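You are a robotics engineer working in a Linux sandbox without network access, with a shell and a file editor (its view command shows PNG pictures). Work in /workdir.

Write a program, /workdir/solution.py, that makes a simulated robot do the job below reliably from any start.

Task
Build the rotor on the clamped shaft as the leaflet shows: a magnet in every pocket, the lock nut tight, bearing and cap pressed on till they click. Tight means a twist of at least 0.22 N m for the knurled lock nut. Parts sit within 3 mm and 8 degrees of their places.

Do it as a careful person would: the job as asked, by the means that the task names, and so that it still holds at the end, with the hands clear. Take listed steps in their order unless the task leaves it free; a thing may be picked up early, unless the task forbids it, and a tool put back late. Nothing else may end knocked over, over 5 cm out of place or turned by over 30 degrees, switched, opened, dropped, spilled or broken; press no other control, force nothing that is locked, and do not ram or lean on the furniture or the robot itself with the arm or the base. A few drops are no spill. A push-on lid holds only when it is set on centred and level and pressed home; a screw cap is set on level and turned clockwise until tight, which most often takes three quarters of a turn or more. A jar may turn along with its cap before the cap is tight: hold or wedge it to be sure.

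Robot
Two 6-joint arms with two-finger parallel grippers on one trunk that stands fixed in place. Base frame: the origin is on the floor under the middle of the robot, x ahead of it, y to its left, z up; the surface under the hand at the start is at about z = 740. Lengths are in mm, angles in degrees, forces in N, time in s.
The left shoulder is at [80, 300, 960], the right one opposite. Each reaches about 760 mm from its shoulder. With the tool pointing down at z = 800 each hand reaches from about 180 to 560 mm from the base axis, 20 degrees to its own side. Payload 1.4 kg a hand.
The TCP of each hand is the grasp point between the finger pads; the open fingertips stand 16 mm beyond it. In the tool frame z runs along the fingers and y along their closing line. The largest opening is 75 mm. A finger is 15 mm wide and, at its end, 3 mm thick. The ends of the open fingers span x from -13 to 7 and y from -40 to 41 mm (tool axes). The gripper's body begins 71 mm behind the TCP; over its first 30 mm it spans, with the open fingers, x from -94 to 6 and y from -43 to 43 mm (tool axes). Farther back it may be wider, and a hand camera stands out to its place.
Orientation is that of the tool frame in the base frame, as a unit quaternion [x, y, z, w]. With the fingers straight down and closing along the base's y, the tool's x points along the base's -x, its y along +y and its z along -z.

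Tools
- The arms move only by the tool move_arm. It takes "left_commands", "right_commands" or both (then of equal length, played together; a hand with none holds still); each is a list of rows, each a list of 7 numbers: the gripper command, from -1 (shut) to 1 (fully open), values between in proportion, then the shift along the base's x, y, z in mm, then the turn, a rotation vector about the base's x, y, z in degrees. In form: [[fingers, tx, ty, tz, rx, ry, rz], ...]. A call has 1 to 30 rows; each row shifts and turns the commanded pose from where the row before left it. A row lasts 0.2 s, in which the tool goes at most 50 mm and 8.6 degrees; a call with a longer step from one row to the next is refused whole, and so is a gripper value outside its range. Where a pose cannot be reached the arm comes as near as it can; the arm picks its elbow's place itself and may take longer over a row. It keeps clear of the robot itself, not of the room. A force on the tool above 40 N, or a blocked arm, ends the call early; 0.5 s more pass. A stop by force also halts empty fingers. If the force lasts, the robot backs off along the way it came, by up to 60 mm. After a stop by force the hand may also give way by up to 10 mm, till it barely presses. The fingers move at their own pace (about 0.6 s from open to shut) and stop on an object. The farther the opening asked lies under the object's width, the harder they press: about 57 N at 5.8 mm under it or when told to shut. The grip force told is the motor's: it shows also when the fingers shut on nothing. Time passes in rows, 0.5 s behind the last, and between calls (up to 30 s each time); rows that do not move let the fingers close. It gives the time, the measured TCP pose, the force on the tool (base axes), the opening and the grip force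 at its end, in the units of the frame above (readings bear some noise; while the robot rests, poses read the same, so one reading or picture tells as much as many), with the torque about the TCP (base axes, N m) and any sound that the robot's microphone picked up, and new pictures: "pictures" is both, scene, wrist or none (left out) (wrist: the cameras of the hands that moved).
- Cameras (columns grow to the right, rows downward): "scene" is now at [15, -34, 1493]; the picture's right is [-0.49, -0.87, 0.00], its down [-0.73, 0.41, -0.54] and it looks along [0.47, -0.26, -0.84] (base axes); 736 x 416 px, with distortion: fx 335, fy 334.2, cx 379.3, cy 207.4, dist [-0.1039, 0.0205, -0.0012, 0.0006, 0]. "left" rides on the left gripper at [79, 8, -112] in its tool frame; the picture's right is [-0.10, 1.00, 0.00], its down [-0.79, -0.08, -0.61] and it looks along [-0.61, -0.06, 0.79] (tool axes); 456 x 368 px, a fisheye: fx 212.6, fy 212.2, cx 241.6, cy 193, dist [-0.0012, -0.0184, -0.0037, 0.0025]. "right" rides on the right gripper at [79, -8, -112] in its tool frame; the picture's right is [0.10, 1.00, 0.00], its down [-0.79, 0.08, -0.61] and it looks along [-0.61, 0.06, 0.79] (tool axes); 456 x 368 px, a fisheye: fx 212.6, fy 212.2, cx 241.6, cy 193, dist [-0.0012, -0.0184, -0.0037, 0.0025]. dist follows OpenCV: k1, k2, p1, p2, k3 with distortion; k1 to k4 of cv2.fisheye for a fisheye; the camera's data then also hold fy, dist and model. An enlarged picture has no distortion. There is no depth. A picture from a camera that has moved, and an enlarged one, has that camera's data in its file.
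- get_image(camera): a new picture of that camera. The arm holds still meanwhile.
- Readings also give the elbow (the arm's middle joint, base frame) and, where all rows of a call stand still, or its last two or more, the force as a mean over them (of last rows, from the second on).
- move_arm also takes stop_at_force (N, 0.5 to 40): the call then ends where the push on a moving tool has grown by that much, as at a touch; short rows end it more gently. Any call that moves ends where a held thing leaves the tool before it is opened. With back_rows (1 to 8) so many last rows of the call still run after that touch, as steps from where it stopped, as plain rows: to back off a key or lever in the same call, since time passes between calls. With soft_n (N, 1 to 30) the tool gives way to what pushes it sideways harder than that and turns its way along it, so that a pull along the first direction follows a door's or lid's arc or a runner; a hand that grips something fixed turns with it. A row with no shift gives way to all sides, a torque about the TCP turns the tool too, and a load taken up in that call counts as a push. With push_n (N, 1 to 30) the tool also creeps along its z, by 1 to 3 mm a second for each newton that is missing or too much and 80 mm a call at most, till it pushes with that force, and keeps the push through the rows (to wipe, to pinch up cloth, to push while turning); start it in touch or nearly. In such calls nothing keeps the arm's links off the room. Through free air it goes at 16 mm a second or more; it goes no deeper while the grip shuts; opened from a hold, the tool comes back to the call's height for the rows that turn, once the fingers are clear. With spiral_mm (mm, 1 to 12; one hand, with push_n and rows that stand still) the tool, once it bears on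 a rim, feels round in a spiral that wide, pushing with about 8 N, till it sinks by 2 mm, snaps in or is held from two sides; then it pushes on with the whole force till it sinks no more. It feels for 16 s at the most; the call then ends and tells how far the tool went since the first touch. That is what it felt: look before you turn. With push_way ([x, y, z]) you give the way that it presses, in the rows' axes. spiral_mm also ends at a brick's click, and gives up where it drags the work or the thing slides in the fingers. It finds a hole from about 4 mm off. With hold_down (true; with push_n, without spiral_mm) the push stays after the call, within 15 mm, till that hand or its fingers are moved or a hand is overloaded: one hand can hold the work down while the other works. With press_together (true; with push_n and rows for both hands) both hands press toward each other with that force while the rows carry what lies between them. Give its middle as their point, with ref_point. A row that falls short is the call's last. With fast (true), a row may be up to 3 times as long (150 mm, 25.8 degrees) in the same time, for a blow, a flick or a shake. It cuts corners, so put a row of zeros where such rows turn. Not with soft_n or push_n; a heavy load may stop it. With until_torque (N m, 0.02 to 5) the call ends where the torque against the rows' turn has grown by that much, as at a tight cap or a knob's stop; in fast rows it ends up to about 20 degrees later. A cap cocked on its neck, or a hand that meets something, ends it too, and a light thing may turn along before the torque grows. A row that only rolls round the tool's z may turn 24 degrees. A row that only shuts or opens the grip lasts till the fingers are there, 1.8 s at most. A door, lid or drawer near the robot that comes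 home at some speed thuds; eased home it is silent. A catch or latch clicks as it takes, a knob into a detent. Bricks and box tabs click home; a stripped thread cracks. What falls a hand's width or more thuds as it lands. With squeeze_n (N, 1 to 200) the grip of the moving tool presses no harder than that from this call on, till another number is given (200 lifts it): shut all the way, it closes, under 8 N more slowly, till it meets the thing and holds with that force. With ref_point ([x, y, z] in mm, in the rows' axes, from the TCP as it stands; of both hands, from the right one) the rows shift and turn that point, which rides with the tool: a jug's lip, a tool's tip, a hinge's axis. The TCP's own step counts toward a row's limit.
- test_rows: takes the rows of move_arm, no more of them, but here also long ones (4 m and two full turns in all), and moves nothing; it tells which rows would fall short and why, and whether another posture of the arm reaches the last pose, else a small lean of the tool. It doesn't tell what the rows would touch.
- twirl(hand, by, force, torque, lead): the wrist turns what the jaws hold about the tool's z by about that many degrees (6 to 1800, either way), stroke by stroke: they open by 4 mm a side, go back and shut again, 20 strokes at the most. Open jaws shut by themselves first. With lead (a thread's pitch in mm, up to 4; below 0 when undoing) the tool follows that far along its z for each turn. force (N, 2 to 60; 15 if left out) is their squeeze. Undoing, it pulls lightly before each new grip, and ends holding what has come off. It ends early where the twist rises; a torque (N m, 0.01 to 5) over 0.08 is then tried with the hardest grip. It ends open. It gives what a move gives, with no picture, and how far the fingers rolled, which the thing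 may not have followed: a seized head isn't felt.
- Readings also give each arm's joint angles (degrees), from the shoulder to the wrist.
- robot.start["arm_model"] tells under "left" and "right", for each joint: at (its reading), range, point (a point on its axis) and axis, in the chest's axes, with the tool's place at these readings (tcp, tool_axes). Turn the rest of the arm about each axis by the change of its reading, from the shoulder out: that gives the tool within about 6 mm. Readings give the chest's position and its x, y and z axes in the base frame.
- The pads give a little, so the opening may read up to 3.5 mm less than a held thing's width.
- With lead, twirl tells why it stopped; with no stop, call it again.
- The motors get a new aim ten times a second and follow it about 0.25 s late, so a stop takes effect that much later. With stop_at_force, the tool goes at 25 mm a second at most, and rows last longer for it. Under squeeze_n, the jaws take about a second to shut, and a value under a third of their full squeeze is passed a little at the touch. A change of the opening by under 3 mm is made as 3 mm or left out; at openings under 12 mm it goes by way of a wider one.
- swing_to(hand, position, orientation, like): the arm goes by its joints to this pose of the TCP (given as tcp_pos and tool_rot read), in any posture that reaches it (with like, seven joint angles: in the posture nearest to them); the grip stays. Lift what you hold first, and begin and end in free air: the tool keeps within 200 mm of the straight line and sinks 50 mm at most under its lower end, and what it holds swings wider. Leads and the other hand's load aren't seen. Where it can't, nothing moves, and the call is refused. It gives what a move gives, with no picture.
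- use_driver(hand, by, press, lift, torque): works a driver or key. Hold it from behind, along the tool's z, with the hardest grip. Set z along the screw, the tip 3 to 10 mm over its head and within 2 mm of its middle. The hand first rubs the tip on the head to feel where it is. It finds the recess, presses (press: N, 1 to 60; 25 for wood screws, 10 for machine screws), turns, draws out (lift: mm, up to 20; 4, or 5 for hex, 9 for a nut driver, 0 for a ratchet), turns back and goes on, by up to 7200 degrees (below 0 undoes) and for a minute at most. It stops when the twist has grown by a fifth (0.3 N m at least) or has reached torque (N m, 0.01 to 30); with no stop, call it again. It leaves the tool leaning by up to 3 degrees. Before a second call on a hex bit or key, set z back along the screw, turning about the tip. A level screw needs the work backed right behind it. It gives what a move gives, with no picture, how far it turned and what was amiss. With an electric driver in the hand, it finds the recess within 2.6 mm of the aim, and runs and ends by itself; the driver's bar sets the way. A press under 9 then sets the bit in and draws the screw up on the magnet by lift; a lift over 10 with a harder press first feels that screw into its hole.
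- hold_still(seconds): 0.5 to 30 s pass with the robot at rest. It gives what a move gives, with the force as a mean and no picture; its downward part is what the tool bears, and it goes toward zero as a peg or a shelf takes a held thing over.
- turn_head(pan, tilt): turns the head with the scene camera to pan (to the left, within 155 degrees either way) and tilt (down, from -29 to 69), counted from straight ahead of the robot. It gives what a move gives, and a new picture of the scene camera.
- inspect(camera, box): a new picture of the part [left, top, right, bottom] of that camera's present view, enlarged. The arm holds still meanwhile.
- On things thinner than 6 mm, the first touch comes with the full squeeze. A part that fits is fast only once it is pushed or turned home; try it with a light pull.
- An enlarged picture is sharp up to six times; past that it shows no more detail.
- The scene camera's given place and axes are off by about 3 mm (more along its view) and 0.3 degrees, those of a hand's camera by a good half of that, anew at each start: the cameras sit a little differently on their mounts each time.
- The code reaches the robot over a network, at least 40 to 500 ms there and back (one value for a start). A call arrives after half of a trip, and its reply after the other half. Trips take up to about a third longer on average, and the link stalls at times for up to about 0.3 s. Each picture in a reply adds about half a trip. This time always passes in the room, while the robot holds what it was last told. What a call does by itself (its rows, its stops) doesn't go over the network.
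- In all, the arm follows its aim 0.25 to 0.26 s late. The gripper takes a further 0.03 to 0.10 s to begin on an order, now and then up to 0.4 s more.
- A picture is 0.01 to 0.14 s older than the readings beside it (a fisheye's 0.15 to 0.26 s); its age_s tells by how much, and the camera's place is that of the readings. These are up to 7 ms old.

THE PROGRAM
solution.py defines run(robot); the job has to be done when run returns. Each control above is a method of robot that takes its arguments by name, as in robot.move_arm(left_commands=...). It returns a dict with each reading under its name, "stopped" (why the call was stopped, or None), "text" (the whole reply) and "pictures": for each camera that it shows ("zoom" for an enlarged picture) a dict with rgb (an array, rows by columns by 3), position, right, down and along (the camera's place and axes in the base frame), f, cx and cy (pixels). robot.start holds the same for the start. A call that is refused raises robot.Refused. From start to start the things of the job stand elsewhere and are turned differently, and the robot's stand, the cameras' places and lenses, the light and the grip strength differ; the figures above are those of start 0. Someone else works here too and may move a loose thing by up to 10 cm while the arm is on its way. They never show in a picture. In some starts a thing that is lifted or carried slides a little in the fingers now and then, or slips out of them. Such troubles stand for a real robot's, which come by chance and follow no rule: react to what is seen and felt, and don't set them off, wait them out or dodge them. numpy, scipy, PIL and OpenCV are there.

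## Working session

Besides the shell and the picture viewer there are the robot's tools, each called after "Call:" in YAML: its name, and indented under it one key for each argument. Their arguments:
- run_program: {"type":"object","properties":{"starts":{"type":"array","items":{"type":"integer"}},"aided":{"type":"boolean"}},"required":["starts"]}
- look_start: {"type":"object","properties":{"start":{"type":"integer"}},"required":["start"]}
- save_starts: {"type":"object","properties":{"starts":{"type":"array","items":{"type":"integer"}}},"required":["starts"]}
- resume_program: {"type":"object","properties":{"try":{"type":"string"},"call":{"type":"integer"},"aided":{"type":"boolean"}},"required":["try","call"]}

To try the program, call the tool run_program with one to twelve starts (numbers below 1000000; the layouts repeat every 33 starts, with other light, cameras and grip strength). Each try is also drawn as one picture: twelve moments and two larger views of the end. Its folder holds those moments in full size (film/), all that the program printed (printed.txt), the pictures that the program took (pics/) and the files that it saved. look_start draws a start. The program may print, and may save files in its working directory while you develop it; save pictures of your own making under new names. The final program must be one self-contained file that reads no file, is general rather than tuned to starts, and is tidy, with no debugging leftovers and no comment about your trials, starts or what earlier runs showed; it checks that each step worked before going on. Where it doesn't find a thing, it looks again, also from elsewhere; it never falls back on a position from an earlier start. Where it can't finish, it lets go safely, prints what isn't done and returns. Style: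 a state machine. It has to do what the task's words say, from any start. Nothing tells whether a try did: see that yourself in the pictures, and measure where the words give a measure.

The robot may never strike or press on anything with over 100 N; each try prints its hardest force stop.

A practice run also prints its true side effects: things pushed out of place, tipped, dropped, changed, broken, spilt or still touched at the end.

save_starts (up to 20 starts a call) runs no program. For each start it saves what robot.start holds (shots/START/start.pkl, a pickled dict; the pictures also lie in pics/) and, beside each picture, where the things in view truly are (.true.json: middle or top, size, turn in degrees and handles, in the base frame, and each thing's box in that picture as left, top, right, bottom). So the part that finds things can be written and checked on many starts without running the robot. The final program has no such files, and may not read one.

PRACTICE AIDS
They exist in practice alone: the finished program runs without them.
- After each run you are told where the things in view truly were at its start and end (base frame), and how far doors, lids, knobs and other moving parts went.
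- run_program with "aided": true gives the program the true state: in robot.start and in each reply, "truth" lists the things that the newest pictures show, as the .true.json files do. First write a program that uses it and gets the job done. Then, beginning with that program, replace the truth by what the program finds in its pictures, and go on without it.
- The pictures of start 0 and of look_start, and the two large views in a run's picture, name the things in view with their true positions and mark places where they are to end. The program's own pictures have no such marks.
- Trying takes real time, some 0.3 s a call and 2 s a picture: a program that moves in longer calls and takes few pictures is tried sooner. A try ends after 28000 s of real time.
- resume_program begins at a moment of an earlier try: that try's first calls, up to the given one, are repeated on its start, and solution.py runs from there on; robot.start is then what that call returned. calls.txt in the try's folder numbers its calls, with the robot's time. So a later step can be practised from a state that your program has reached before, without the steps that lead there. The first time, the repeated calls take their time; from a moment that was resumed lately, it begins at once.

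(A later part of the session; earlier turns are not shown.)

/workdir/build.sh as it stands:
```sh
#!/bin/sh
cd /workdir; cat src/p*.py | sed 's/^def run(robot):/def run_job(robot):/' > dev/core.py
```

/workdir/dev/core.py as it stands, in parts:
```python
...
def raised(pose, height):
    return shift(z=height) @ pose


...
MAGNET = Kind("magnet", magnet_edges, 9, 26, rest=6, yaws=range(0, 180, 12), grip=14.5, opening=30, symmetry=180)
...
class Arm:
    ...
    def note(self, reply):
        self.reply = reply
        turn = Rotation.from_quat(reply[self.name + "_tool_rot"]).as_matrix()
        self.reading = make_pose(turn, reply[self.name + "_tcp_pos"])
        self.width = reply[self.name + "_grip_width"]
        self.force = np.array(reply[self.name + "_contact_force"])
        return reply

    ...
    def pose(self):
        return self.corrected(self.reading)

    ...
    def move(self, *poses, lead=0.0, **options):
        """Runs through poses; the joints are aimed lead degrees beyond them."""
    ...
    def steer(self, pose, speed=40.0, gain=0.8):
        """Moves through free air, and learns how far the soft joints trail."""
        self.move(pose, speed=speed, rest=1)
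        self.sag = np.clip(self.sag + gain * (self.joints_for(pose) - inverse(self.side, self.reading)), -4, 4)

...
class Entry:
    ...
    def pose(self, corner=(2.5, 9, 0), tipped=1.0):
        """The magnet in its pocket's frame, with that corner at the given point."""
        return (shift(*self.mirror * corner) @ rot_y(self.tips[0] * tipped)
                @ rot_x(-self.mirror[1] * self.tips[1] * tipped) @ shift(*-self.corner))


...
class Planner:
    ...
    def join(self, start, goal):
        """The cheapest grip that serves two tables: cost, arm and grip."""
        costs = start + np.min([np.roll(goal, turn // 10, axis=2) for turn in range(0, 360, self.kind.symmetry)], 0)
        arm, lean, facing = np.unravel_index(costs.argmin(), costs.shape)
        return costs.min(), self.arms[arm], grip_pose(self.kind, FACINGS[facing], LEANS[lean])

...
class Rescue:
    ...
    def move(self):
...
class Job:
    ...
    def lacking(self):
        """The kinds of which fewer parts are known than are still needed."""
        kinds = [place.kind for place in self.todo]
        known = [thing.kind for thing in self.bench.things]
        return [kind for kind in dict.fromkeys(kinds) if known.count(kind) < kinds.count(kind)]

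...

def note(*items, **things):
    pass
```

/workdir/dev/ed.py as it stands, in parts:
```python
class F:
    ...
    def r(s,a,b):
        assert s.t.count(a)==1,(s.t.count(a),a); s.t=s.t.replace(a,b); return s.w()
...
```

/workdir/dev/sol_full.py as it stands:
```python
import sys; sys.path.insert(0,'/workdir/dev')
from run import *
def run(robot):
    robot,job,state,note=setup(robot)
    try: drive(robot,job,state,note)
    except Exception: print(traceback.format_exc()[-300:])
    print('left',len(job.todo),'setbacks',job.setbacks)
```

```bash
cd /workdir && cat > dev/fix1.py <<'E'
from ed import *
F('p5').r('''            self.steer(raised(pose, height), speed=max(30.0, 3.0 * height))
            if self.pose()[2, 3] > pose[2, 3] + height + 7:
                raise Setback''','''            for _ in range(2):
                self.steer(raised(pose, height), speed=max(30.0, 3.0 * height))
                if self.pose()[2, 3] < pose[2, 3] + height + 7:
                    break
            else:
                raise Setback''')
E
cd dev && cat ed.py && python3 fix1.py; cd ..; sed -n '/^def stances/,$p' src/p3*.py; grep " lead " runs/053_start1/notes.txt | awk 'NR%2==0' | cut -c1-70
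```

```text
class F:
    def __init__(s,p): s.p='/workdir/src/'+[f for f in __import__('os').listdir('/workdir/src') if f.startswith(p)][0]; s.t=open(s.p).read()
    def r(s,a,b):
        assert s.t.count(a)==1,(s.t.count(a),a); s.t=s.t.replace(a,b); return s.w()
    def b(s,a,z,new):
        assert s.t.count(a)==1,(s.t.count(a),a); i=s.t.index(a); j=s.t.index(z,i+len(a)) if z else len(s.t); s.t=s.t[:i]+new+s.t[j:]; return s.w()
    def w(s): open(s.p,'w').write(s.t); return s
def stances(kind):
    """Turns of a part that cover the ways in which it can come to rest."""
    if kind is MAGNET:
        square = [np.eye(4), rot_x(90), rot_y(90)]
        slanted = [turn for angle in (30, 60) for turn in (rot_x(angle), rot_y(angle), rot_x(angle) @ rot_y(90))]
        return [rot_z(yaw) @ turn for yaw in range(0, 360, 15) for turn in slanted + square * (yaw < 180)]
    tilts = [(0, 360), (14, 45), (28, 30), (90, 20)] + [(180, 360)] * (kind is CAP)
    return [rot_z(way) @ rot_y(tilt) @ rot_z(yaw)
            for tilt, step in tilts for way in range(0, 360, step) for yaw in kind.yaws]


def fallen_edges(kind, eye):
    """A part's edges as seen from any side. Only the cap looks different from below."""
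    if kind is MAGNET:
        return magnet_outline(eye, PALE)
    turn = np.eye(4) if eye[2] > kind.height / 2 else kind.flipped(np.eye(4))
    edges = kind.edges(apply(turn, eye))
    if kind is CAP:
        end = ring(4, 15, BRIGHT, -1, 16) if eye[2] > kind.height / 2 else ring(3.2, 15, BRIGHT, 1, 16)
        edges = np.vstack([edges[edges[:, 2] < 15], end])
    return placed(turn, edges)


def slide_fallen(shot, kind, pose, reach):
    scale = shot.scale(pos(pose))
    return search(shot, fallen_edges(kind, shot.eye(pose)), pose, reach * scale, max(1.5, 0.45 * scale))[0]


def refit_fallen(shot, kind, prior, sigma):
    pose = prior
    for _ in range(2):
        match = refit(shot, kind, pose, sigma, prior, fallen_edges(kind, shot.eye(pose)))
        pose = match.pose
    return match


def find_fallen(shots, kind, middle, reach):
    """Matches for a part that lies anyhow near a point. Further shots check and refine the poses of the first."""
    found = [slide_fallen(shots[0], kind, shift(*middle) @ turn @ shift(z=-kind.height / 2), reach)
             for turn in stances(kind)]
    matches = []
    for _, pose in sorted(found, key=lambda item: -item[0])[:14]:
        shares, weights, middles = [], [], []
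        for shot in shots:
            if shares:
                match = refit_fallen(shot, kind, slide_fallen(shot, kind, pose, 12)[1], [3, 3, 3, 1, 1, 1])
            else:
                match = refit_fallen(shot, kind, pose, [5, 5, 5, 8, 8, 8])
            pose = match.pose
            ray = unit(kind.middle(pose) - pos(shot.pose))
            shares.append(match.share)
            weights.append(np.eye(3) - 0.92 * np.outer(ray, ray))
            middles.append(weights[-1] @ kind.middle(pose))
        pose = shift(*np.linalg.solve(sum(weights), sum(middles)) - kind.middle(pose)) @ pose
        matches.append(Match(pose, np.mean(shares)))
    return matches


def disk(radius):
    return cv2.getStructuringElement(cv2.MORPH_ELLIPSE, (2 * radius + 1, 2 * radius + 1))


def patches(shot, kind, hulls, ignored=False):
    """Points on the bench where a shot shows a patch of a part's tint that none of the hulls explains."""
    level = TABLE + 8
    shrink = 1 / shot.scale(shot.on_level([shot.width / 2, shot.height / 2], level))
    tone = np.where(ignored, np.float32(-9), shot.channels[..., kind.tint[0]] * kind.tint[1])
    tone = cv2.resize(tone, None, fx=shrink, fy=shrink, interpolation=cv2.INTER_AREA)
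    wide, narrow = (cv2.morphologyEx(cv2.GaussianBlur(tone, (0, 0), 1.0), cv2.MORPH_CLOSE, disk(radius))
                    for radius in (int(kind.radius) + 10, 3))
    strength = (wide - narrow) * (tone > -4)
    for hull in hulls:
        cv2.fillConvexPoly(strength, cv2.convexHull(np.int32(shot.pixels(hull) * shrink)), 0)
    strength = cv2.GaussianBlur(cv2.erode(strength, disk(3)), (0, 0), 3.0)
    points = []
    while len(points) < 4 and strength.max() > 0.15:
        y, x = np.unravel_index(strength.argmax(), strength.shape)
        points.append(shot.on_level([x / shrink, y / shrink], level))
        cv2.circle(strength, (int(x), int(y)), int(kind.radius) + 12, 0, -1)
    return points


116 lead magnet 1.00 [583.8 113.9 739.7 y82.3 t-34.1,46.0]
123 lead magnet 0.89 [267.5 24.4 742.1 y-179.6 t56.4,9.7]
260 lead magnet 0.56 [523.9 34.6 744.7 y-172.0 t-2.5,27.6]
266 lead magnet 0.97 [475.2 96.9 746.8 y7.2 t48.4,30.6]
273 lead magnet 0.48 [353.9 -178.8 750.1 y-179.9 t1.2,57.2]
281 lead magnet 0.55 [401.4 28.5 734.1 y8.2 t23.2,2.0]
288 lead magnet 0.36 [397.9 -92.8 785.8 y141.8 t4.4,0.0]
294 lead magnet 0.52 [386.9 -107.8 769.4 y-169.4 t-26.6,-6.7]
300 lead magnet 0.45 [411.3 -133.1 774.4 y-152.9 t-26.9,-19.1]
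307 lead magnet 0.41 [378.5 -127.2 765.6 y-163.2 t-6.3,27.0]
313 lead magnet 0.45 [395.5 -129.0 773.2 y175.0 t-26.5,2.1]
```

```bash
cd /workdir && ls runs/053_start1/sh | grep lead | sed -n 5,14p | tr '\n' ' '; cat mont.py | head -20; cd runs/053_start1/sh && python3 /workdir/mont.py /tmp/a.png 4 0.45 0260_lead.jpg 0273_lead.jpg 0281_lead.jpg 0294_lead.jpg ../../053_start6/sh/0411_lead.jpg ../../053_start6/sh/0557_lead.jpg ../../053_start6/sh/0563_lead.jpg ../../053_start6/sh/0551_lead.jpg
```

```text
0260_lead.jpg 0260_lead.pk 0266_lead.jpg 0266_lead.pk 0273_lead.jpg 0273_lead.pk 0281_lead.jpg 0281_lead.pk 0288_lead.jpg 0288_lead.pk import sys
from PIL import Image, ImageDraw
import os
if os.path.exists("/tmp/m.png"): os.remove("/tmp/m.png")
def mont(files, out, cols=2, scale=1.0, label=True):
    ims=[Image.open(f).convert('RGB') for f in files]
    ims=[i.resize((int(i.width*scale),int(i.height*scale)),Image.LANCZOS) for i in ims]
    w=max(i.width for i in ims); h=max(i.height for i in ims)
    rows=(len(ims)+cols-1)//cols
    M=Image.new('RGB',(w*cols,h*rows))
    d=ImageDraw.Draw(M)
    for k,i in enumerate(ims):
        M.paste(i,((k%cols)*w,(k//cols)*h))
        if label: d.text(((k%cols)*w+3,(k//cols)*h+3),'/'.join(files[k].split('/')[-3:]),fill=(255,255,0))
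    M.save(out)
if __name__=='__main__':
    mont(sys.argv[4:],sys.argv[1],int(sys.argv[2]),float(sys.argv[3]))
```

View /tmp/a.png

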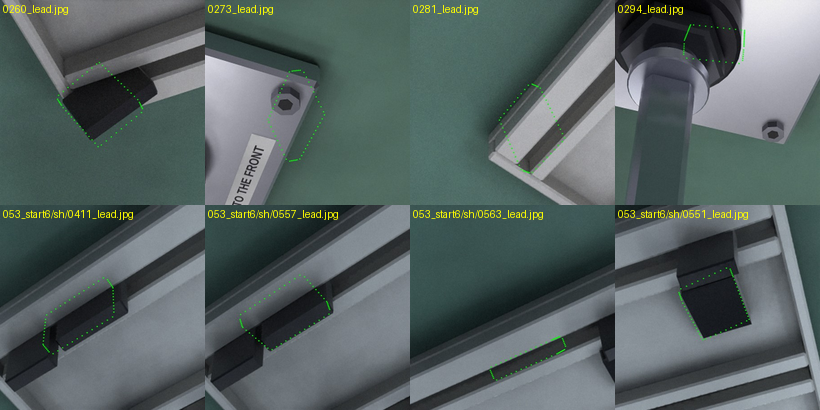

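```bash
cd /workdir && cat > final.sh <<'E'
#!/bin/sh
# builds final/solution.py from src without the notes
cd /workdir; mkdir -p final
cat src/p*.py | python3 -c "
import sys,re
t=sys.stdin.read()
t=t[:t.index('def note(*items')].rstrip()+'\n'
t='\n'.join(l for l in t.split('\n') if not re.match(r'\s*(for shot in shots: )?note\(',l))
open('final/solution.py','w').write(t)
"
python3 -m py_compile final/solution.py && wc -l final/solution.py && awk 'length>120{print FILENAME": "FNR" long"}' final/solution.py
E
chmod +x final.sh; cd dev && python3 - <<'E'
from ed import *
F('p7').r('''        if self.lost_at is not None and self.kind is MAGNET and MAGNET in self.lacking() and not self.move.relay:''','''        if self.lost_at is not None and self.kind is MAGNET and MAGNET in self.lacking() and self.move.seated_grip is not None:''')
E
cd ..; ./build.sh; ./final.sh; cp dev/sol_full.py solution.py
```

```text
2148 final/solution.py
final/solution.py: 1346 long
final/solution.py: 1358 long
final/solution.py: 1659 long
```

Call:
run_program:
  starts: [4,7,8,14]

```text
start 4: the simulator could not run this start; take another

start 7: the program ran to its end; ended at 3219 s after 1286 calls; force stops 0; side effects: none; picture: runs/054_start7/film.png
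truly, at the start (base frame, mm): balance disc middle [416.0, -115.0, 759.0], turned -74.0 degrees; rotor core middle [557.0, 78.0, 753.0], turned 84.0 degrees; magnet block middle [476.0, 286.0, 759.0], turned -67.0 degrees; magnet block middle [493.0, 244.0, 759.0], turned -67.0 degrees; magnet block middle [511.0, 201.0, 759.0], turned -67.0 degrees; magnet block middle [529.0, 159.0, 759.0], turned -67.0 degrees; magnet block middle [526.0, 307.0, 759.0], turned -67.0 degrees; magnet block middle [544.0, 265.0, 759.0], turned -67.0 degrees; balance disc middle [442.0, -207.0, 759.0], turned -74.0 degrees; rotor core middle [592.0, -73.0, 753.0], turned -42.0 degrees; magnet block middle [562.0, 222.0, 759.0], turned -67.0 degrees; magnet block middle [580.0, 180.0, 759.0], turned -67.0 degrees; magnet block middle [577.0, 329.0, 759.0], turned -67.0 degrees; magnet block middle [595.0, 286.0, 759.0], turned -67.0 degrees; magnet block middle [613.0, 244.0, 759.0], turned -67.0 degrees; magnet block middle [630.0, 201.0, 759.0], turned -67.0 degrees
truly, at the end (base frame, mm): balance disc middle [455.0, 70.0, 786.0], turned -96.0 degrees; rotor core middle [455.0, 70.0, 828.0], turned -90.0 degrees; magnet block middle [466.0, 89.0, 827.0], turned -30.0 degrees; magnet block middle [477.0, 69.0, 802.0], turned -91.0 degrees; magnet block middle [443.0, 51.0, 802.0], turned 148.0 degrees; magnet block middle [444.0, 51.0, 827.0], turned 150.0 degrees; balance disc middle [455.0, 71.0, 843.0], turned -44.0 degrees; rotor core middle [455.0, 70.0, 802.0], turned -92.0 degrees; magnet block middle [477.0, 70.0, 827.0], turned -91.0 degrees; magnet block middle [465.0, 50.0, 802.0], turned -152.0 degrees; magnet block middle [443.0, 89.0, 827.0], turned -151.0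 degrees; magnet block middle [432.0, 71.0, 802.0], turned -92.0 degrees; magnet block middle [432.0, 70.0, 827.0], turned -90.0 degrees; knurled lock nut middle [455.0, 70.0, 852.0], turned 166.0 degrees; red-sealed bearing middle [455.0, 70.0, 866.0], turned 79.0 degrees; encoder cap middle [455.0, 70.0, 880.0], turned 129.0 degrees
left 1 setbacks 10

start 8: the program ran to its end; ended at 2552 s after 1048 calls; force stops 0; side effects: none; picture: runs/054_start8/film.png
truly, at the start (base frame, mm): balance disc middle [577.0, -179.0, 759.0], turned -65.0 degrees; rotor core middle [381.0, -16.0, 753.0], turned -140.0 degrees; magnet block middle [391.0, 274.0, 759.0], turned -113.0 degrees; magnet block middle [373.0, 231.0, 759.0], turned -113.0 degrees; magnet block middle [355.0, 189.0, 759.0], turned -113.0 degrees; magnet block middle [337.0, 147.0, 759.0], turned -113.0 degrees; magnet block middle [442.0, 252.0, 759.0], turned -113.0 degrees; magnet block middle [424.0, 210.0, 759.0], turned -113.0 degrees; balance disc middle [617.0, -266.0, 759.0], turned -65.0 degrees; rotor core middle [363.0, -200.0, 753.0], turned -23.0 degrees; magnet block middle [406.0, 167.0, 759.0], turned -113.0 degrees; magnet block middle [388.0, 125.0, 759.0], turned -113.0 degrees; magnet block middle [492.0, 230.0, 759.0], turned -113.0 degrees; magnet block middle [474.0, 188.0, 759.0], turned -113.0 degrees; magnet block middle [456.0, 146.0, 759.0], turned -113.0 degrees; magnet block middle [438.0, 104.0, 759.0], turned -113.0 degrees
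truly, at the end (base frame, mm): balance disc middle [505.0, -30.0, 786.0], turned -77.0 degrees; rotor core middle [505.0, -30.0, 828.0], turned -89.0 degrees; magnet block middle [483.0, -30.0, 802.0], turned -92.0 degrees; magnet block middle [482.0, -30.0, 827.0], turned -89.0 degrees; magnet block middle [516.0, -49.0, 827.0], turned -149.0 degrees; magnet block middle [527.0, -31.0, 802.0], turned -93.0 degrees; magnet block middle [493.0, -49.0, 802.0], turned 148.0 degrees; magnet block middle [494.0, -11.0, 827.0], turned -148.0 degrees; balance disc middle [505.0, -30.0, 843.0], turned -77.0 degrees; rotor core middle [505.0, -30.0, 802.0], turned -93.0 degrees; magnet block middle [516.0, -50.0, 802.0], turned -152.0 degrees; magnet block middle [527.0, -30.0, 827.0], turned -89.0 degrees; magnet block middle [517.0, -11.0, 802.0], turned 148.0 degrees; magnet block middle [495.0, -11.0, 802.0], turned -152.0 degrees; magnet block middle [516.0, -11.0, 828.0], turned -29.0 degrees; magnet block middle [494.0, -50.0, 827.0], turned 151.0 degrees
left 0 setbacks 0

start 14: the simulator could not run this start; take another
```

```bash
cd /workdir; ls runs | tail -4; ls runs/054_start4 runs/054_start14 2>&1 | head; free -m | head -2; df -h /workdir | tail -1; grep -E "SETBACK|leads|lead " runs/054_start7/notes.txt | awk '$2=="lead"{if(++n%2==0)next} {print}' | cut -c1-140 | head -60; echo; grep -E "SETBACK|leads|lead " runs/054_start8/notes.txt | awk '$2=="lead"{if(++n%2==0)next} {print}'| cut -c1-140
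```

```text
054_start14
054_start4
054_start7
054_start8
runs/054_start14:
big0.npz
big1.npz
big2.npz
big3.npz
big4.npz
big5.npz
big6.npz
big7.npz
log.txt
               total        used        free      shared  buff/cache   available
Mem:            3984         339        3374          13         503        3644
/dev/vda        252G  4.8G   77G   6% /
51 leads []
51 == follow_lead 19
892 SETBACK the right hand is caught
905 leads [('cap', [559.0, 86.0, 748.0]), ('cap', [519.0, 127.0, 748.0]), ('cap', [539.0, 124.0, 748.0])]
905 == follow_lead 1
912 lead cap 0.17 [537.2 94.4 754.2 y0.6 t57.3,1.2]
912 == follow_lead 1
918 lead cap 0.31 [518.8 115.8 739.6 y90.0 t-0.8,18.1]
918 == follow_lead 1
924 lead cap 0.47 [523.8 135.5 749.1 y23.4 t-50.9,-25.5]
924 == follow_lead 1
930 == follow_lead 1
936 lead cap 0.31 [520.7 135.7 743.6 y-145.4 t-49.3,-28.0]
936 == follow_lead 1
936 SETBACK no cap is to be seen and reached
948 leads [('cap', [558.0, 86.0, 747.0]), ('cap', [519.0, 127.0, 748.0]), ('cap', [539.0, 124.0, 748.0])]
948 == follow_lead 1
955 lead cap 0.22 [568.4 102.7 745.1 y-40.3 t-43.6,37.2]
955 == follow_lead 1
961 lead cap 0.30 [517.5 140.0 743.9 y-141.1 t-44.9,-34.9]
961 == follow_lead 1
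967 lead cap 0.32 [508.3 132.5 749.1 y21.4 t52.6,22.1]
967 == follow_lead 1
973 == follow_lead 1
979 lead cap 0.42 [508.8 126.6 745.8 y-158.8 t51.9,21.2]
979 == follow_lead 1
979 SETBACK no cap is to be seen and reached
991 leads [('cap', [559.0, 86.0, 748.0]), ('cap', [519.0, 127.0, 748.0]), ('cap', [539.0, 124.0, 748.0])]
991 == follow_lead 1
998 lead cap 0.16 [544.4 87.4 736.6 y150.0 t-22.9,14.8]
998 == follow_lead 1
1004 lead cap 0.32 [517.8 137.2 742.9 y-158.9 t-51.3,-20.9]
1004 == follow_lead 1
1010 lead cap 0.39 [514.8 123.3 742.0 y22.9 t51.5,24.8]
1010 == follow_lead 1
1016 == follow_lead 1
1022 lead cap 0.33 [521.2 134.8 743.6 y-157.9 t-51.9,-23.2]
1022 == follow_lead 1
1022 SETBACK no cap is to be seen and reached
1034 leads [('cap', [558.0, 86.0, 747.0]), ('cap', [519.0, 127.0, 748.0]), ('cap', [539.0, 124.0, 748.0])]
1034 == follow_lead 1
1041 lead cap 0.14 [545.0 55.3 733.4 y-0.0 t16.5,1.6]
1041 == follow_lead 1
1047 lead cap 0.33 [522.1 128.8 746.7 y-159.6 t-52.8,-19.6]
1047 == follow_lead 1
1053 lead cap 0.44 [522.5 137.5 750.7 y33.4 t-50.5,-26.1]
1053 == follow_lead 1
1059 == follow_lead 1
1065 lead cap 0.37 [521.3 134.5 744.7 y-157.7 t-51.6,-23.7]
1065 == follow_lead 1
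1065 SETBACK no cap is to be seen and reached
1077 leads [('cap', [558.0, 86.0, 747.0]), ('cap', [519.0, 127.0, 748.0]), ('cap', [539.0, 124.0, 748.0])]
1077 == follow_lead 1
1084 lead cap 0.18 [553.5 109.0 750.3 y-150.2 t-21.9,-8.0]
1084 == follow_lead 1
1090 lead cap 0.31 [517.3 130.6 743.0 y-150.0 t-23.7,-15.5]
1090 == follow_lead 1
1096 lead cap 0.34 [524.3 134.4 747.8 y34.9 t-49.5,-28.4]
1096 == follow_lead 1
1102 == follow_lead 1

50 leads []
50 == follow_lead 19
333 SETBACK the magnet does not go into its pocket
710 SETBACK the right arm fell short
711 SETBACK the right arm fell short
729 leads []
729 == follow_lead 3
893 SETBACK the grip on the nut missed
907 SETBACK the grip on the nut missed
921 SETBACK the grip on the nut missed
```

```bash
cd /workdir && for s in 4 7 8 14; do d=runs/054_start$s; echo "$s: first $(stat -c %y $d/big0.npz | cut -c12-19) last $(stat -c %y $d/log.txt | cut -c12-19) calls $(tail -1 $d/log.txt | cut -c1-100)"; tail -2 $d/notes.txt | cut -c1-100; done; ls runs/054_start4 | tr '\n' ' '; awk '$1>=876 && $1<=895' runs/054_start7/log.txt | cut -c1-170; awk '$1>=880 && $1<=893' runs/054_start7/notes.txt | cut -c1-120
```

```text
4: first 19:27:17 last 19:54:03 calls 656 t1337 move_ r n1 g0.92 [1.5, -0.1, 6.2, -0.2, 0.4, -0.0]  p[462.0, -56.0, 968.8] F[-4.8, -2.0, -
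649 leads [('disc', [455.0, -35.0, 843.0]), ('disc', [517.0, -39.0, 760.0])]
649 == follow_lead 4
7: first 19:27:17 last 20:34:01 calls 1286 t3219 move_ l n26 g-0.10 [-358.1, 442.3, 6.5, -4.6, 4.9, 55.5]  p[131.2, 562.4, 967.2] F[-0.6, 
1281 == give_up 1
1285 == finish 1
8: first 19:27:17 last 20:22:29 calls 1048 t2552 move_ r n1 g-0.25 [-37.2, 8.1, -3.9, 0.9, -0.2, -4.8]  p[118.9, -563.0, 965.3] F[1.7, -2.
1046 == choose 0
1046 == finish 0
14: first 19:27:17 last 19:56:30 calls 783 t1651 move_ r n1 g-1.00 [0.0, 0.0, 0.0, 0.0, 0.0, 0.0]  p[454.2, -27.1, 873.3] F[0.7, 0.6, 0.3] 
777 stroke 18 25 868.52 False
779 == run_down 3
big0.npz big1.npz big10.npz big2.npz big3.npz big4.npz big5.npz big6.npz big7.npz big8.npz big9.npz log.txt notes.txt pics printed.txt sh solution.py st 879 t1892 move_ r n2 g-1.00 [-1.4, 1.1, -4.2, -0.7, -0.0, -0.4]  p[457.4, 63.3, 915.4] F[0.2, 0.5, -0.8] T[0.02, 0.05, 0.01] w14.4 
880 t1893 move_ r n2 g-1.00 [-1.4, 0.4, -6.5, -0.3, 0.2, -0.2]  p[455.8, 63.7, 909.1] F[4.4, 3.3, 0.3] T[-0.03, 0.02, 0.01] w14.4 
881 t1895 move_ r n2 g-1.00 [-0.1, 0.1, -2.7, -0.1, -0.1, 0.1]  p[454.8, 63.8, 905.7] F[0.6, 0.7, 0.7] T[0.0, 0.05, 0.03] w14.4 
882 t1896 move_ r n3 g-1.00 [0.7, 0.0, -6.6, 0.0, -0.1, 0.1]  p[455.0, 64.7, 900.1] F[0.5, 0.4, 0.4] T[0.01, 0.02, 0.02] w14.4 
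883 t1899 move_ r n6 g-1.00 [-8.1, -7.0, -21.8, -2.3, 2.7, 0.0]  p[455.0, 63.7, 895.5] F[0.4, 0.2, 4.0] T[-0.03, 0.04, 0.01] w14.4 
884 t1901 move_ r n6 g-1.00 [-8.5, -7.4, -17.0, -2.3, 2.7, 0.0]  p[454.8, 63.5, 895.1] F[1.7, 0.8, 8.5] T[0.02, -0.01, 0.0] w14.4 
885 t1903 move_ r n6 g-1.00 [-8.9, -7.8, -16.2, -2.3, 2.7, 0.0]  p[454.6, 63.0, 893.1] F[-3.5, -1.8, 10.6] T[0.15, -0.07, 0.02] w14.4 {'heard': 'snap'}
886 t1905 move_ r n5 g-1.00 [25.5, 22.2, 49.0, 6.9, -8.0, -0.1]  p[456.0, 63.9, 895.4] F[1.6, 1.4, 0.0] T[0.09, 0.01, -0.03] w14.4 
887 t1907 move_ r n1 g-1.00 [1.8, 0.3, 2.5, 0.1, 0.5, 0.4]  p[455.8, 63.8, 894.7] F[-4.5, -4.0, -2.8] T[0.13, -0.08, -0.04] w14.4 
888 t1908 move_ r n1 g-0.25 [0.0, 0.0, 0.0, 0.0, 0.0, 0.0]  p[457.9, 64.9, 895.0] F[0.0, 0.8, 0.1] T[0.02, 0.01, 0.02] w27.6 
889 t1910 move_ r n2 g-0.25 [1.1, 0.2, 8.4, -0.2, 0.6, 0.3]  p[459.9, 66.2, 906.4] F[0.5, 1.2, 0.7] T[0.01, 0.02, 0.0] w27.6 
890 t1911 move_ r n3 g-0.25 [1.0, 0.3, 13.0, -0.6, 0.4, 0.3]  p[459.4, 65.1, 916.7] F[-1.2, -0.5, 0.0] T[0.02, -0.02, -0.03] w27.6 
891 t1912 move_ r n1 g-0.25 [-1.6, -2.2, -3.2, -1.3, 1.1, 0.3]  p[457.0, 63.7, 911.9] F[-2.5, -2.6, -1.5] T[0.06, -0.05, 0.05] w27.6 
892 t1914 move_ r n1 g-0.25 [0.6, 1.4, -1.7, -0.1, -0.1, 0.5]  p[457.7, 63.8, 912.0] F[-0.2, 0.4, -0.2] T[0.0, 0.02, -0.06] w27.6 
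893 t1915 move_ r n1 g-0.25 [0.7, 0.1, 0.1, -0.2, 0.0, 0.3]  p[457.4, 64.2, 911.2] F[-3.0, -2.8, -0.1] T[-0.01, -0.02, 0.06] w27.6 
894 t1916 move_ r n1 g-0.25 [-0.1, 0.6, 20.7, 2.6, -2.9, 0.5]  p[460.4, 62.7, 930.0] F[-4.3, -4.2, -1.5] T[0.06, -0.06, -0.02] w27.6 
895 t1923 move_ r n30 g-0.25 [-249.0, -624.3, 30.9, 4.7, 19.4, -103.4]  p[212.9, -558.5, 962.4] F[1.2, -2.4, 0.3] T[-0.05, -0.01, 0.01] w27.6 
882 touch 141.50 [0.7 -0.8 137.3 y-0.1 t-0.0,-0.0] [0.5 0.4 0.4]
883 press 4 [0.7 0.2 132.8 y-0.0 t0.2,0.0] [0.4 0.2 4. ] None
884 press 8 [0.9 0.5 132.3 y-0.1 t0.0,-0.2] [1.7 0.8 8.5] None
885 press 12 [1.1 1.1 130.3 y-0.2 t-0.0,-0.4] [-3.5 -1.8 10.6] snap
886 eased [-0.2 0.1 132.6 y-0.2 t-0.2,-0.0] [1.6 1.4 0. ]
888 == check_seat 1
892 SETBACK the right hand is caught
892 == recover 1
```

```bash
cd /workdir && awk '$1>=615' runs/054_start4/notes.txt | cut -c1-120; grep SETBACK runs/054_start4/notes.txt runs/054_start14/notes.txt; echo; awk '$1>=703 && $1<=712' runs/054_start8/log.txt | cut -c1-200; awk '$1>=690 && $1<=765' runs/054_start8/notes.txt | grep -v "==" | cut -c1-110; awk '$1>=884 && $1<=896' runs/054_start8/log.txt | cut -c1-170
```

```text
616 held 0.98 [-0.1 0.0 -0.2 y-0.0 t0.4,0.5]
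617 plate 0.83 [-1.4 -0.0 1.1 y-0.0 t0.0,-0.0]
618 seated core 0.58 [0.7 0.1 -0.0 y1.3 t0.0,-0.0]
622 over [-0.1 -0.7 110.0 y0.0 t-0.1,0.0]
625 == centre_disc 4
631 SETBACK something is in the way of the right hand
631 == recover 4
637 == take_stock 4
646 overview
647 still bearing 0.77 [-0.6 0.1 1.3 y0.0 t-0.0,0.9]
648 still cap 0.90 [0.0 -0.0 0.1 y0.0 t0.0,-0.1]
649 still nut 1.00 [-0.2 0.1 0.1 y-0.0 t0.7,0.1]
649 == hunt 4
649 leads [('disc', [455.0, -35.0, 843.0]), ('disc', [517.0, -39.0, 760.0])]
649 == follow_lead 4
runs/054_start4/notes.txt:631 SETBACK something is in the way of the right hand

703 t1752 move_ r n30 g0.17 [-214.2, -226.4, -6.7, 2.6, 2.7, -123.0]  p[281.6, -254.6, 946.8] F[3.0, 1.5, 1.6] T[0.04, 0.02, -0.01] w44.3 
704 t1756 move_ r n10 g0.17 [-12.4, -10.0, -144.0, 0.4, -1.6, -8.0]  p[269.4, -264.6, 803.5] F[0.1, 0.6, 0.7] T[-0.03, 0.01, -0.02] w44.3 
706 t1758 move_ r n2 g0.17 [-4.1, -3.6, 4.1, 0.0, 0.8, 0.0]  p[263.9, -268.7, 804.5] F[0.2, 1.0, 0.1] T[-0.03, -0.01, -0.02] w44.3 
707 t1760 move_ r n2 g0.17 [3.9, 1.8, -9.2, 0.4, -0.4, -0.0]  p[269.3, -268.2, 797.5] F[-0.3, -0.4, 0.3] T[-0.03, 0.02, 0.02] w44.3 
708 t1762 move_ r n3 g0.17 [-0.3, 1.5, -12.8, 0.0, 0.1, 0.1]  p[270.0, -266.9, 788.2] F[-0.9, -0.6, 0.5] T[0.01, 0.01, 0.0] w44.3 
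710 t1765 move_ r n3 g0.17 [-1.5, 1.3, -10.7, 0.3, 0.1, 0.0]  p[269.9, -266.9, 788.1] F[0.2, 0.5, 1.3] T[0.0, 0.03, 0.0] w44.3 {'right hand out of reach, approached as far as the arm can': "row 1 (row
711 t1766 move_ r n1 g0.17 [-2.2, -3.6, -1.0, -0.5, 0.2, -0.0]  p[269.9, -266.9, 788.1] F[-0.2, -0.2, 0.8] T[0.01, -0.01, -0.02] w44.3 {'right hand out of reach, approached as far as the arm can': "ro
712 t1768 move_ r n1 g0.17 [0.0, -0.0, -0.0, -0.0, 0.0, 0.0]  p[269.9, -266.9, 788.1] F[-0.4, -0.2, 1.0] T[-0.02, 0.05, 0.05] w44.3 
694 squeeze 57.40
699 plate 0.71 [0.7 -1.4 0.4 y-0.0 t0.0,0.1]
700 seated disc 0.67 [0.1 0.6 0.2 y-0.0 t0.5,1.5]
701 plan nut 0.63 right [-2.2 2.6 20.2 y130.0 t12.6,-15.0] [272.7 -281.8 740.0 y0.0 t0.0,-0.0] None False
705 see nut 1.00 [-4.5 -3.2 4.4 y0.0 t0.9,-0.1]
709 see nut 1.00 [-0.5 0.9 -0.1 y0.0 t-0.0,-0.2]
710 SETBACK the right arm fell short
711 SETBACK the right arm fell short
726 overview
727 still bearing 0.98 [-0.2 0.3 0.5 y0.0 t-0.3,0.6]
728 still cap 1.00 [-0.8 0.3 0.8 y-0.0 t0.7,0.1]
729 still nut 1.00 [4.2 3.0 -2.1 y0.0 t-0.6,0.5]
729 leads []
729 plan nut 0.56 right [-1.7 -3.0 20.2 y-120.0 t9.8,17.0] [267.8 -284.1 744.4 y0.0 t0.9,-0.4] None False
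732 see nut 1.00 [0.4 -2.6 0.5 y-0.0 t-0.4,1.3]
736 see nut 1.00 [-0.8 -0.1 -0.5 y-0.0 t0.2,0.3]
739 grip 30.70 [-0.4 -0.5 -0.7 y0.0 t0.0,0.0] [0.7 0.3 1.8]
742 held 0.98 [0.2 3.0 -1.8 y0.0 t0.1,-0.4]
742 carry 0.00 None 120
745 held 0.98 [-0.2 0.1 -0.2 y0.0 t0.1,-0.4]
746 plate 0.89 [-0.8 -0.0 0.6 y-0.1 t0.1,-0.1]
747 seated disc 0.57 [0.5 -0.3 0.0 y0.0 t-0.0,0.0]
751 touch 132.50 [-0.3 -1.6 129.0 y0.1 t0.6,-0.1] [-4.4 -2.  -1.9]
752 touch 121.50 [-0.7 -1.2 119.4 y0.1 t0.6,-0.1] [0.9 0.8 0.4]
753 rub 0 6 [-0.1 2.2 115.5 y2.5 t1.2,-0.1] [-0.5 -0.4 -1.7]
754 nut [-0.1 -0.3 114.2 y0.4 t0.8,-0.1] [-1.7 -2.1 -2.1]
761 stroke 1 25 869.09 False
884 t2228 move_ r n2 g0.17 [0.0, 0.0, 0.0, 0.0, 0.0, 0.0]  p[512.8, -13.7, 883.2] F[-1.3, -0.2, -0.1] T[0.0, -0.03, 0.01] w44.0 
885 t2229 move_ r n2 g0.17 [-1.0, -2.5, 0.5, 0.2, 0.6, -0.2]  p[511.0, -16.3, 883.1] F[-1.8, -1.7, -0.2] T[-0.02, -0.02, 0.0] w44.0 
886 t2231 move_ r n1 g-1.00 [0.0, 0.0, 0.0, 0.0, 0.0, 0.0]  p[511.0, -16.8, 883.3] F[-2.4, -0.6, -0.3] T[-0.04, 0.08, -0.01] w29.8 
887 t2234 move_ r n24 g-1.00 [-10.4, 2.9, -3.1, 8.2, 8.4, -119.5] {'until_torque': 0.35} p[508.8, -17.5, 884.5] F[-0.6, -0.4, -0.9] T[0.02, 0.17, -0.01] w29.8 {'stopped':
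888 t2235 move_ r n1 g-1.00 [-0.0, 0.0, -0.0, -0.0, 0.0, 0.0]  p[508.8, -17.5, 884.5] F[-0.6, -1.2, 0.1] T[0.0, 0.06, -0.02] w29.8 
889 t2237 move_ r n1 g0.17 [0.0, 0.0, 0.0, 0.0, 0.0, 0.0]  p[509.1, -17.7, 884.6] F[-1.4, 0.3, 0.1] T[-0.02, -0.02, -0.02] w43.7 
890 t2239 move_ r n5 g0.17 [2.8, 0.6, -0.7, -1.5, -0.9, 15.4]  p[512.1, -15.9, 886.7] F[-1.6, -0.8, 0.5] T[-0.03, -0.01, -0.03] w43.7 
891 t2241 move_ r n2 g0.17 [0.0, 0.0, 0.0, 0.0, 0.0, 0.0]  p[512.1, -15.9, 886.8] F[-1.6, -1.0, 0.6] T[0.03, -0.04, 0.0] w43.7 
892 t2243 move_ r n2 g0.17 [-0.5, -0.8, -2.4, -0.3, 0.4, -0.1]  p[511.8, -16.8, 884.9] F[-1.7, -1.1, -0.8] T[0.01, -0.01, -0.03] w43.7 
893 t2244 move_ r n1 g-1.00 [0.0, 0.0, 0.0, 0.0, 0.0, 0.0]  p[510.6, -16.8, 887.5] F[0.7, 0.2, 0.4] T[-0.05, 0.08, 0.01] w9.6 
894 t2246 move_ r n1 g-1.00 [-0.5, 0.9, 6.1, 0.5, -0.1, 0.6]  p[510.9, -17.3, 887.5] F[-4.7, -1.3, -1.1] T[-0.02, -0.24, -0.08] w9.6 
895 t2247 move_ r n1 g-1.00 [0.3, -0.5, 0.0, -0.0, 0.2, 0.0]  p[510.8, -17.0, 887.7] F[-2.7, -1.2, -0.7] T[0.05, -0.27, 0.01] w9.6 
896 t2249 move_ r n1 g-0.53 [0.0, 0.0, 0.0, 0.0, 0.0, 0.0]  p[510.8, -17.1, 887.7] F[-1.5, -1.1, 0.6] T[0.0, -0.02, -0.06] w17.7 
```

```bash
cd /workdir && awk '$1>=622 && $1<=637' runs/054_start4/log.txt | cut -c1-150; grep -n "= Kind(" -A1 src/p3*.py | cut -c1-150; awk '$1==710' runs/054_start8/log.txt | cut -c150-520;  awk '$1>=296 && $1<=336' runs/054_start8/notes.txt | cut -c1-110 | awk '$2!="push" || NR%3==0'
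```

```text
622 t1290 move_ r n2 g-1.00 [-0.8, -0.1, -9.0, -0.0, 0.0, -0.0]  p[453.4, -13.9, 874.7] F[0.3, 0.0, -0.5] T[-0.01, -0.01, -0.01] w56.3 
623 t1292 move_ r n4 g-1.00 [0.2, -0.3, -11.0, -0.0, -0.0, -0.0]  p[452.5, -14.1, 866.7] F[1.0, 0.7, 3.5] T[0.04, -0.05, 0.0] w56.3 
624 t1292 move_ r n1 g-1.00 [-1.0, 0.7, 1.6, -0.6, 0.6, 0.4]  p[452.0, -14.4, 866.5] F[-1.2, -1.9, -0.4] T[0.03, -0.01, 0.0] w56.3 
625 t1293 move_ r n1 g0.81 [0.0, 0.0, 0.0, 0.0, 0.0, 0.0]  p[452.6, -14.1, 867.3] F[-1.4, 0.0, -0.4] T[0.0, 0.04, 0.01] w68.2 
626 t1295 move_ r n4 g0.81 [0.7, 0.4, 21.3, 0.2, -0.5, 0.1]  p[454.2, -14.8, 882.1] F[3.1, 2.4, 0.1] T[0.01, 0.0, 0.0] w68.2 
627 t1296 move_ r n4 g0.81 [1.8, -0.6, 21.2, 0.4, -0.7, -0.1]  p[456.5, -13.3, 908.8] F[3.2, 2.2, 0.6] T[-0.01, 0.05, -0.02] w68.2 
628 t1297 move_ r n1 g0.92 [0.0, 0.0, 0.0, 0.0, 0.0, 0.0]  p[456.1, -13.6, 907.6] F[1.0, 1.6, 0.3] T[-0.05, 0.06, 0.01] w72.4 
629 t1301 move_ r n13 g0.92 [2.1, -0.2, -2.4, -2.9, -12.4, 88.1]  p[457.7, -16.5, 902.9] F[1.4, 1.1, 0.0] T[-0.02, 0.01, -0.04] w72.4 
630 t1302 move_ r n2 g0.92 [0.6, 0.4, -10.1, -0.0, -0.0, -0.0]  p[458.3, -15.5, 894.4] F[0.9, 0.8, 0.4] T[-0.01, 0.0, -0.05] w72.4 
631 t1303 move_ r n2 g0.92 [-2.0, 0.1, -11.5, -0.4, 0.9, 0.3]  p[457.6, -15.2, 889.2] F[-0.7, -1.1, 0.5] T[-0.04, 0.01, -0.04] w72.4 
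632 t1304 move_ r n1 g0.92 [2.0, -1.2, 4.1, 0.2, -0.8, -0.4]  p[458.8, -17.3, 889.5] F[-4.2, -1.4, 0.6] T[0.01, 0.0, -0.03] w72.4 
633 t1305 move_ r n4 g0.92 [1.6, -1.8, 21.1, 0.4, -0.4, -0.1]  p[457.7, -16.8, 905.8] F[3.9, 2.8, 0.2] T[-0.06, -0.01, 0.0] w72.4 
634 t1307 move_ r n5 g0.92 [-1.2, 0.4, 25.6, 0.6, -0.9, 0.0]  p[458.6, -17.0, 930.0] F[-2.3, -2.2, -2.2] T[0.0, -0.04, -0.03] w72.4 
635 t1308 move_ r n2 g0.92 [-0.2, -1.0, 26.6, 0.5, -1.0, -0.1]  p[459.9, -18.4, 956.6] F[-1.3, -1.4, -2.2] T[0.02, 0.0, 0.01] w72.4 
636 t1314 move_ r n30 g0.92 [-310.9, -565.6, 3.2, 4.2, 15.3, -125.6]  p[147.7, -586.7, 965.4] F[0.8, -1.2, 0.8] T[0.01, 0.01, 0.0] w72.4 
637 t1315 move_ r n1 g0.92 [-36.3, 4.3, -0.8, 1.0, 0.5, -7.8]  p[112.0, -580.2, 964.8] F[0.2, 2.7, -0.7] T[-0.08, 0.02, 0.02] w72.4 
144:COLLAR = Kind("collar", collar_edges, 24, 22)
145:PLATE = Kind("plate", plate_outline, 75, 10, yaws=range(0, 180, 5))
146:TRAY = Kind("tray", tray_edges, 67, 14, yaws=range(0, 180, 4))
147:DISC = Kind("disc", disc_edges, 28.5, 5, rest=17, grip=-3, opening=68, tint=(YELLOW, -1))
148:CORE = Kind("core", core_edges, 29, 26, yaws=range(0, 60, 6), grip=10, opening=68, symmetry=360)
149:MAGNET = Kind("magnet", magnet_edges, 9, 26, rest=6, yaws=range(0, 180, 12), grip=14.5, opening=30, symmetry=180)
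150:NUT = Kind("nut", nut_edges, 15.7, 12, grip=2.5, opening=44)
151:BEARING = Kind("bearing", bearing_edges, 15, 9, grip=1.5, opening=42)
152:CAP = Kind("cap", cap_edges, 8, 15, grip=4, opening=28, tint=(GREEN, -1))
153-
ach, approached as far as the arm can': "row 1 (row 1: the arm would meet the robot's body; short by 5.0 mm and 0.0 degrees)"}
298 see magnet 1.00 [4.2 -1.2 2.8 y0.3 t-0.1,0.4]
298 == pick 12
303 see magnet 1.00 [1.4 0.5 -0.3 y0.1 t0.0,-0.1]
306 grip 16.70 [0.2 -0.8 -2.7 y0.0 t0.0,0.0] [ 0.3 -0.6 -0.6]
308 == carry 12
309 held 1.00 [0.4 2.4 -0.1 y-0.0 t1.0,-0.3]
309 carry 3.87 3 180
309 == insert_magnet 12
312 held 0.83 [-0.3 0.0 0.3 y0.2 t-0.6,-0.2]
313 core 0.89 [0.3 1.4 -0.1 y-1.5 t0.2,-0.1]
317 over [-5.03  8.08 -0.03] 3 right 18 23.43 -1
318 push [-5.51 10.19 -1.62]
323 held 0.53 [0.1 -0.1 -0.1 y-0.8 t-0.1,0.3]
324 core 0.90 [1.3 -0.6 -0.2 y-1.2 t0.2,-0.1]
328 over [-4.39  8.21  0.06] 3 right 18 23.43 -1
329 push [-4.68  8.12 -0.53]
332 push [ 1.96 17.23 -1.73] [-2.89 -0.06  2.21]
333 SETBACK the magnet does not go into its pocket
333 == recover 12
```

```bash
cd /workdir && awk '$1>=311 && $1<=320' runs/054_start8/log.txt | cut -c1-150; awk '$1>=334 && $1<=360' runs/054_start8/notes.txt | cut -c1-110 | awk '$2!="push"'; cat runs/05[04]_start*/notes.txt | awk '$2=="over" && NF>7' | sed 's/[][]/ /g' | awk '{printf "%s,%s ", $3,$4} END{print ""}' | cut -c1-900; sed -n '/^def forward/,$p' src/p1*.py
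```

```text
311 t817 move_ r n2 g-1.00 [0.2, 0.1, -4.0, 0.0, -0.0, 0.0]  p[525.5, -17.4, 882.6] F[1.5, 1.4, -1.2] T[-0.01, -0.01, -0.02] w16.7 
314 t820 move_ r n5 g-1.00 [3.2, -3.6, -13.4, 6.6, 12.4, -0.9]  p[535.7, -17.3, 882.4] F[-5.7, -3.0, -1.3] T[0.04, -0.02, 0.01] w16.7 
315 t822 move_ r n5 g-1.00 [-10.7, -5.2, -23.4, -2.0, 3.9, -0.3]  p[526.8, -21.4, 856.2] F[1.9, 0.9, 2.5] T[0.0, -0.01, 0.0] w16.7 
316 t824 move_ r n2 g-1.00 [0.6, 0.3, -2.6, 0.1, -0.3, 0.0]  p[526.9, -21.7, 855.9] F[2.3, 0.5, 3.4] T[-0.01, 0.03, 0.0] w16.7 
317 t825 move_ r n2 g-1.00 [3.6, 2.2, 2.1, 0.5, -1.3, 0.1]  p[526.5, -21.1, 856.0] F[3.6, 1.3, 2.8] T[-0.02, 0.08, 0.0] w16.7 
318 t826 move_ r n2 g-1.00 [3.9, 1.8, -2.5, 0.6, -1.2, -0.1]  p[525.9, -23.3, 854.4] F[-5.7, -2.6, 1.9] T[-0.05, -0.01, -0.04] w16.7 
319 t828 move_ r n3 g-1.00 [-0.2, -8.0, -9.8, -1.6, 0.9, -0.3]  p[526.9, -24.1, 854.7] F[2.0, 0.2, 6.1] T[-0.05, 0.11, -0.01] w16.7 
320 t830 move_ r n2 g-1.00 [7.1, -6.8, -0.6, -0.6, -1.2, -0.4]  p[526.1, -26.2, 852.1] F[2.3, 3.1, 3.9] T[-0.04, 0.16, 0.01] w16.7 
337 == carry 12
338 held 1.00 [0.4 -0.1 -0.4 y-0.0 t0.4,0.3]
338 carry 4.19 3 0
338 == insert_magnet 12
341 held 0.60 [0.6 0.0 -0.4 y-0.5 t1.0,-0.1]
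342 core 0.86 [0.3 0.9 -0.0 y-1.4 t0.2,-0.1]
345 over [-5.08  8.19 -0.91] 3 right 18 23.80 -1
350 held 0.63 [-0.6 0.1 0.3 y1.1 t0.3,0.1]
351 core 0.86 [1.3 -0.5 -0.5 y-1.2 t0.1,-0.1]
354 over [-0.62  5.66  3.27] 3 right 18 24.13 -1
-0.35,4.64 0.57,6.69 0.07,6.07 0.35,5.24 -0.07,5.95 1.23,4.77 -0.57,6.17 -0.46,5.31 0.11,3.78 0.39,6.2 0.17,5.38 1.75,4.62 0.85,5.08 0.82,5.3 -1.1,5.99 -1.19,5.02 -0.9,4.76 -0.55,4.13 -0.41,6.75 0.01,6.26 -0.02,6.5 -0.35,5.81 1.55,5.4 -0.2,5.76 0.39,5.12 0.,4.56 2.05,5.2 5.63,26.3 0.89,5.69 1.33,3.19 0.66,5.46 -0.22,5.72 -0.23,6.01 -0.07,5.36 0.82,4.37 0.58,4.26 0.06,5.53 0.13,5.54 0.,5.65 0.12,6.52 0.9,5.18 -0.17,5.39 -1.93,3.54 -0.74,5.84 -0.54,5.64 0.51,5.8 -0.1,5.54 0.72,5.6 0.31,5.62 0.82,4.77 0.99,4.87 0.62,6.19 0.55,5.53 0.31,6.43 0.94,4.34 -0.58,6.01 0.09,5.7 0.92,4.93 0.2,5.85 0.15,6.17 0.05,4.47 0.92,6.35 -0.35,5.8 -0.36,5.64 0.58,4.36 -0.1,4.65 0.24,5.73 -1.43,6.3 -0.23,5.24 -1.,5.67 0.31,3.93 0.11,6.82 -0.94,6.16 0.14,5.05 -1.15,5.09 -1.,5.2 -0.83,6.13 -0.31,5.86 0.05,5.86 0.75,3.69 0.08,4.12 -5.03,8.08 -4.39,8.21 -5.08,8.19 -0.62,5.66 -1.16,5.63 -0.45,6.61 -0.15,5.89 0.17,2.
def forward(side, q):
    """TCP pose for six joint angles; side is 1 for the left arm and -1 for the right."""
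    return (shift(*shoulder(side)) @ rot_z(-side * q[0]) @ shift(20.0) @ rot_y(q[1]) @ shift(z=UPPER_ARM)
            @ rot_y(q[2] + FOREARM_BEND) @ shift(z=FOREARM) @ rot_y(q[3] - FOREARM_BEND) @ shift(z=WRIST)
            @ rot_x(side * (90.0 - q[4])) @ rot_z(-side * q[5]) @ FLANGE_TO_TCP)


def inverse(side, pose):
    """Joint angles for a TCP pose; the arm is stretched out where it is too short."""
    x, y, z = (pose[:3, 3] - pose[:3, :3] @ FLANGE_TO_TCP[:3, 3] - shoulder(side)).tolist()
    pan = math.atan2(y, x)
    ahead = math.cos(pan) * pose[0, 2] + math.sin(pan) * pose[1, 2]
    aside = (math.cos(pan) * pose[1, :3] - math.sin(pan) * pose[0, :3]).tolist()
    pitch = math.atan2(ahead, pose[2, 2]) % math.tau
    swing, roll = math.asin(min(max(aside[2], -1.0), 1.0)), math.atan2(aside[0], aside[1])
    out, up = math.hypot(x, y) - 20.0 - WRIST * math.sin(pitch), z - WRIST * math.cos(pitch)
    bend = math.acos(min(max((out ** 2 + up ** 2 - UPPER_ARM ** 2 - FOREARM ** 2) / (2 * UPPER_ARM * FOREARM), -1), 1))
    lift = math.atan2(out, up) - math.atan2(FOREARM * math.sin(bend), UPPER_ARM + FOREARM * math.cos(bend))
    elbow = bend - math.radians(FOREARM_BEND)
    return np.degrees([-side * pan, lift, elbow, pitch - lift - elbow, math.pi / 2 + side * swing, -side * roll])
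```

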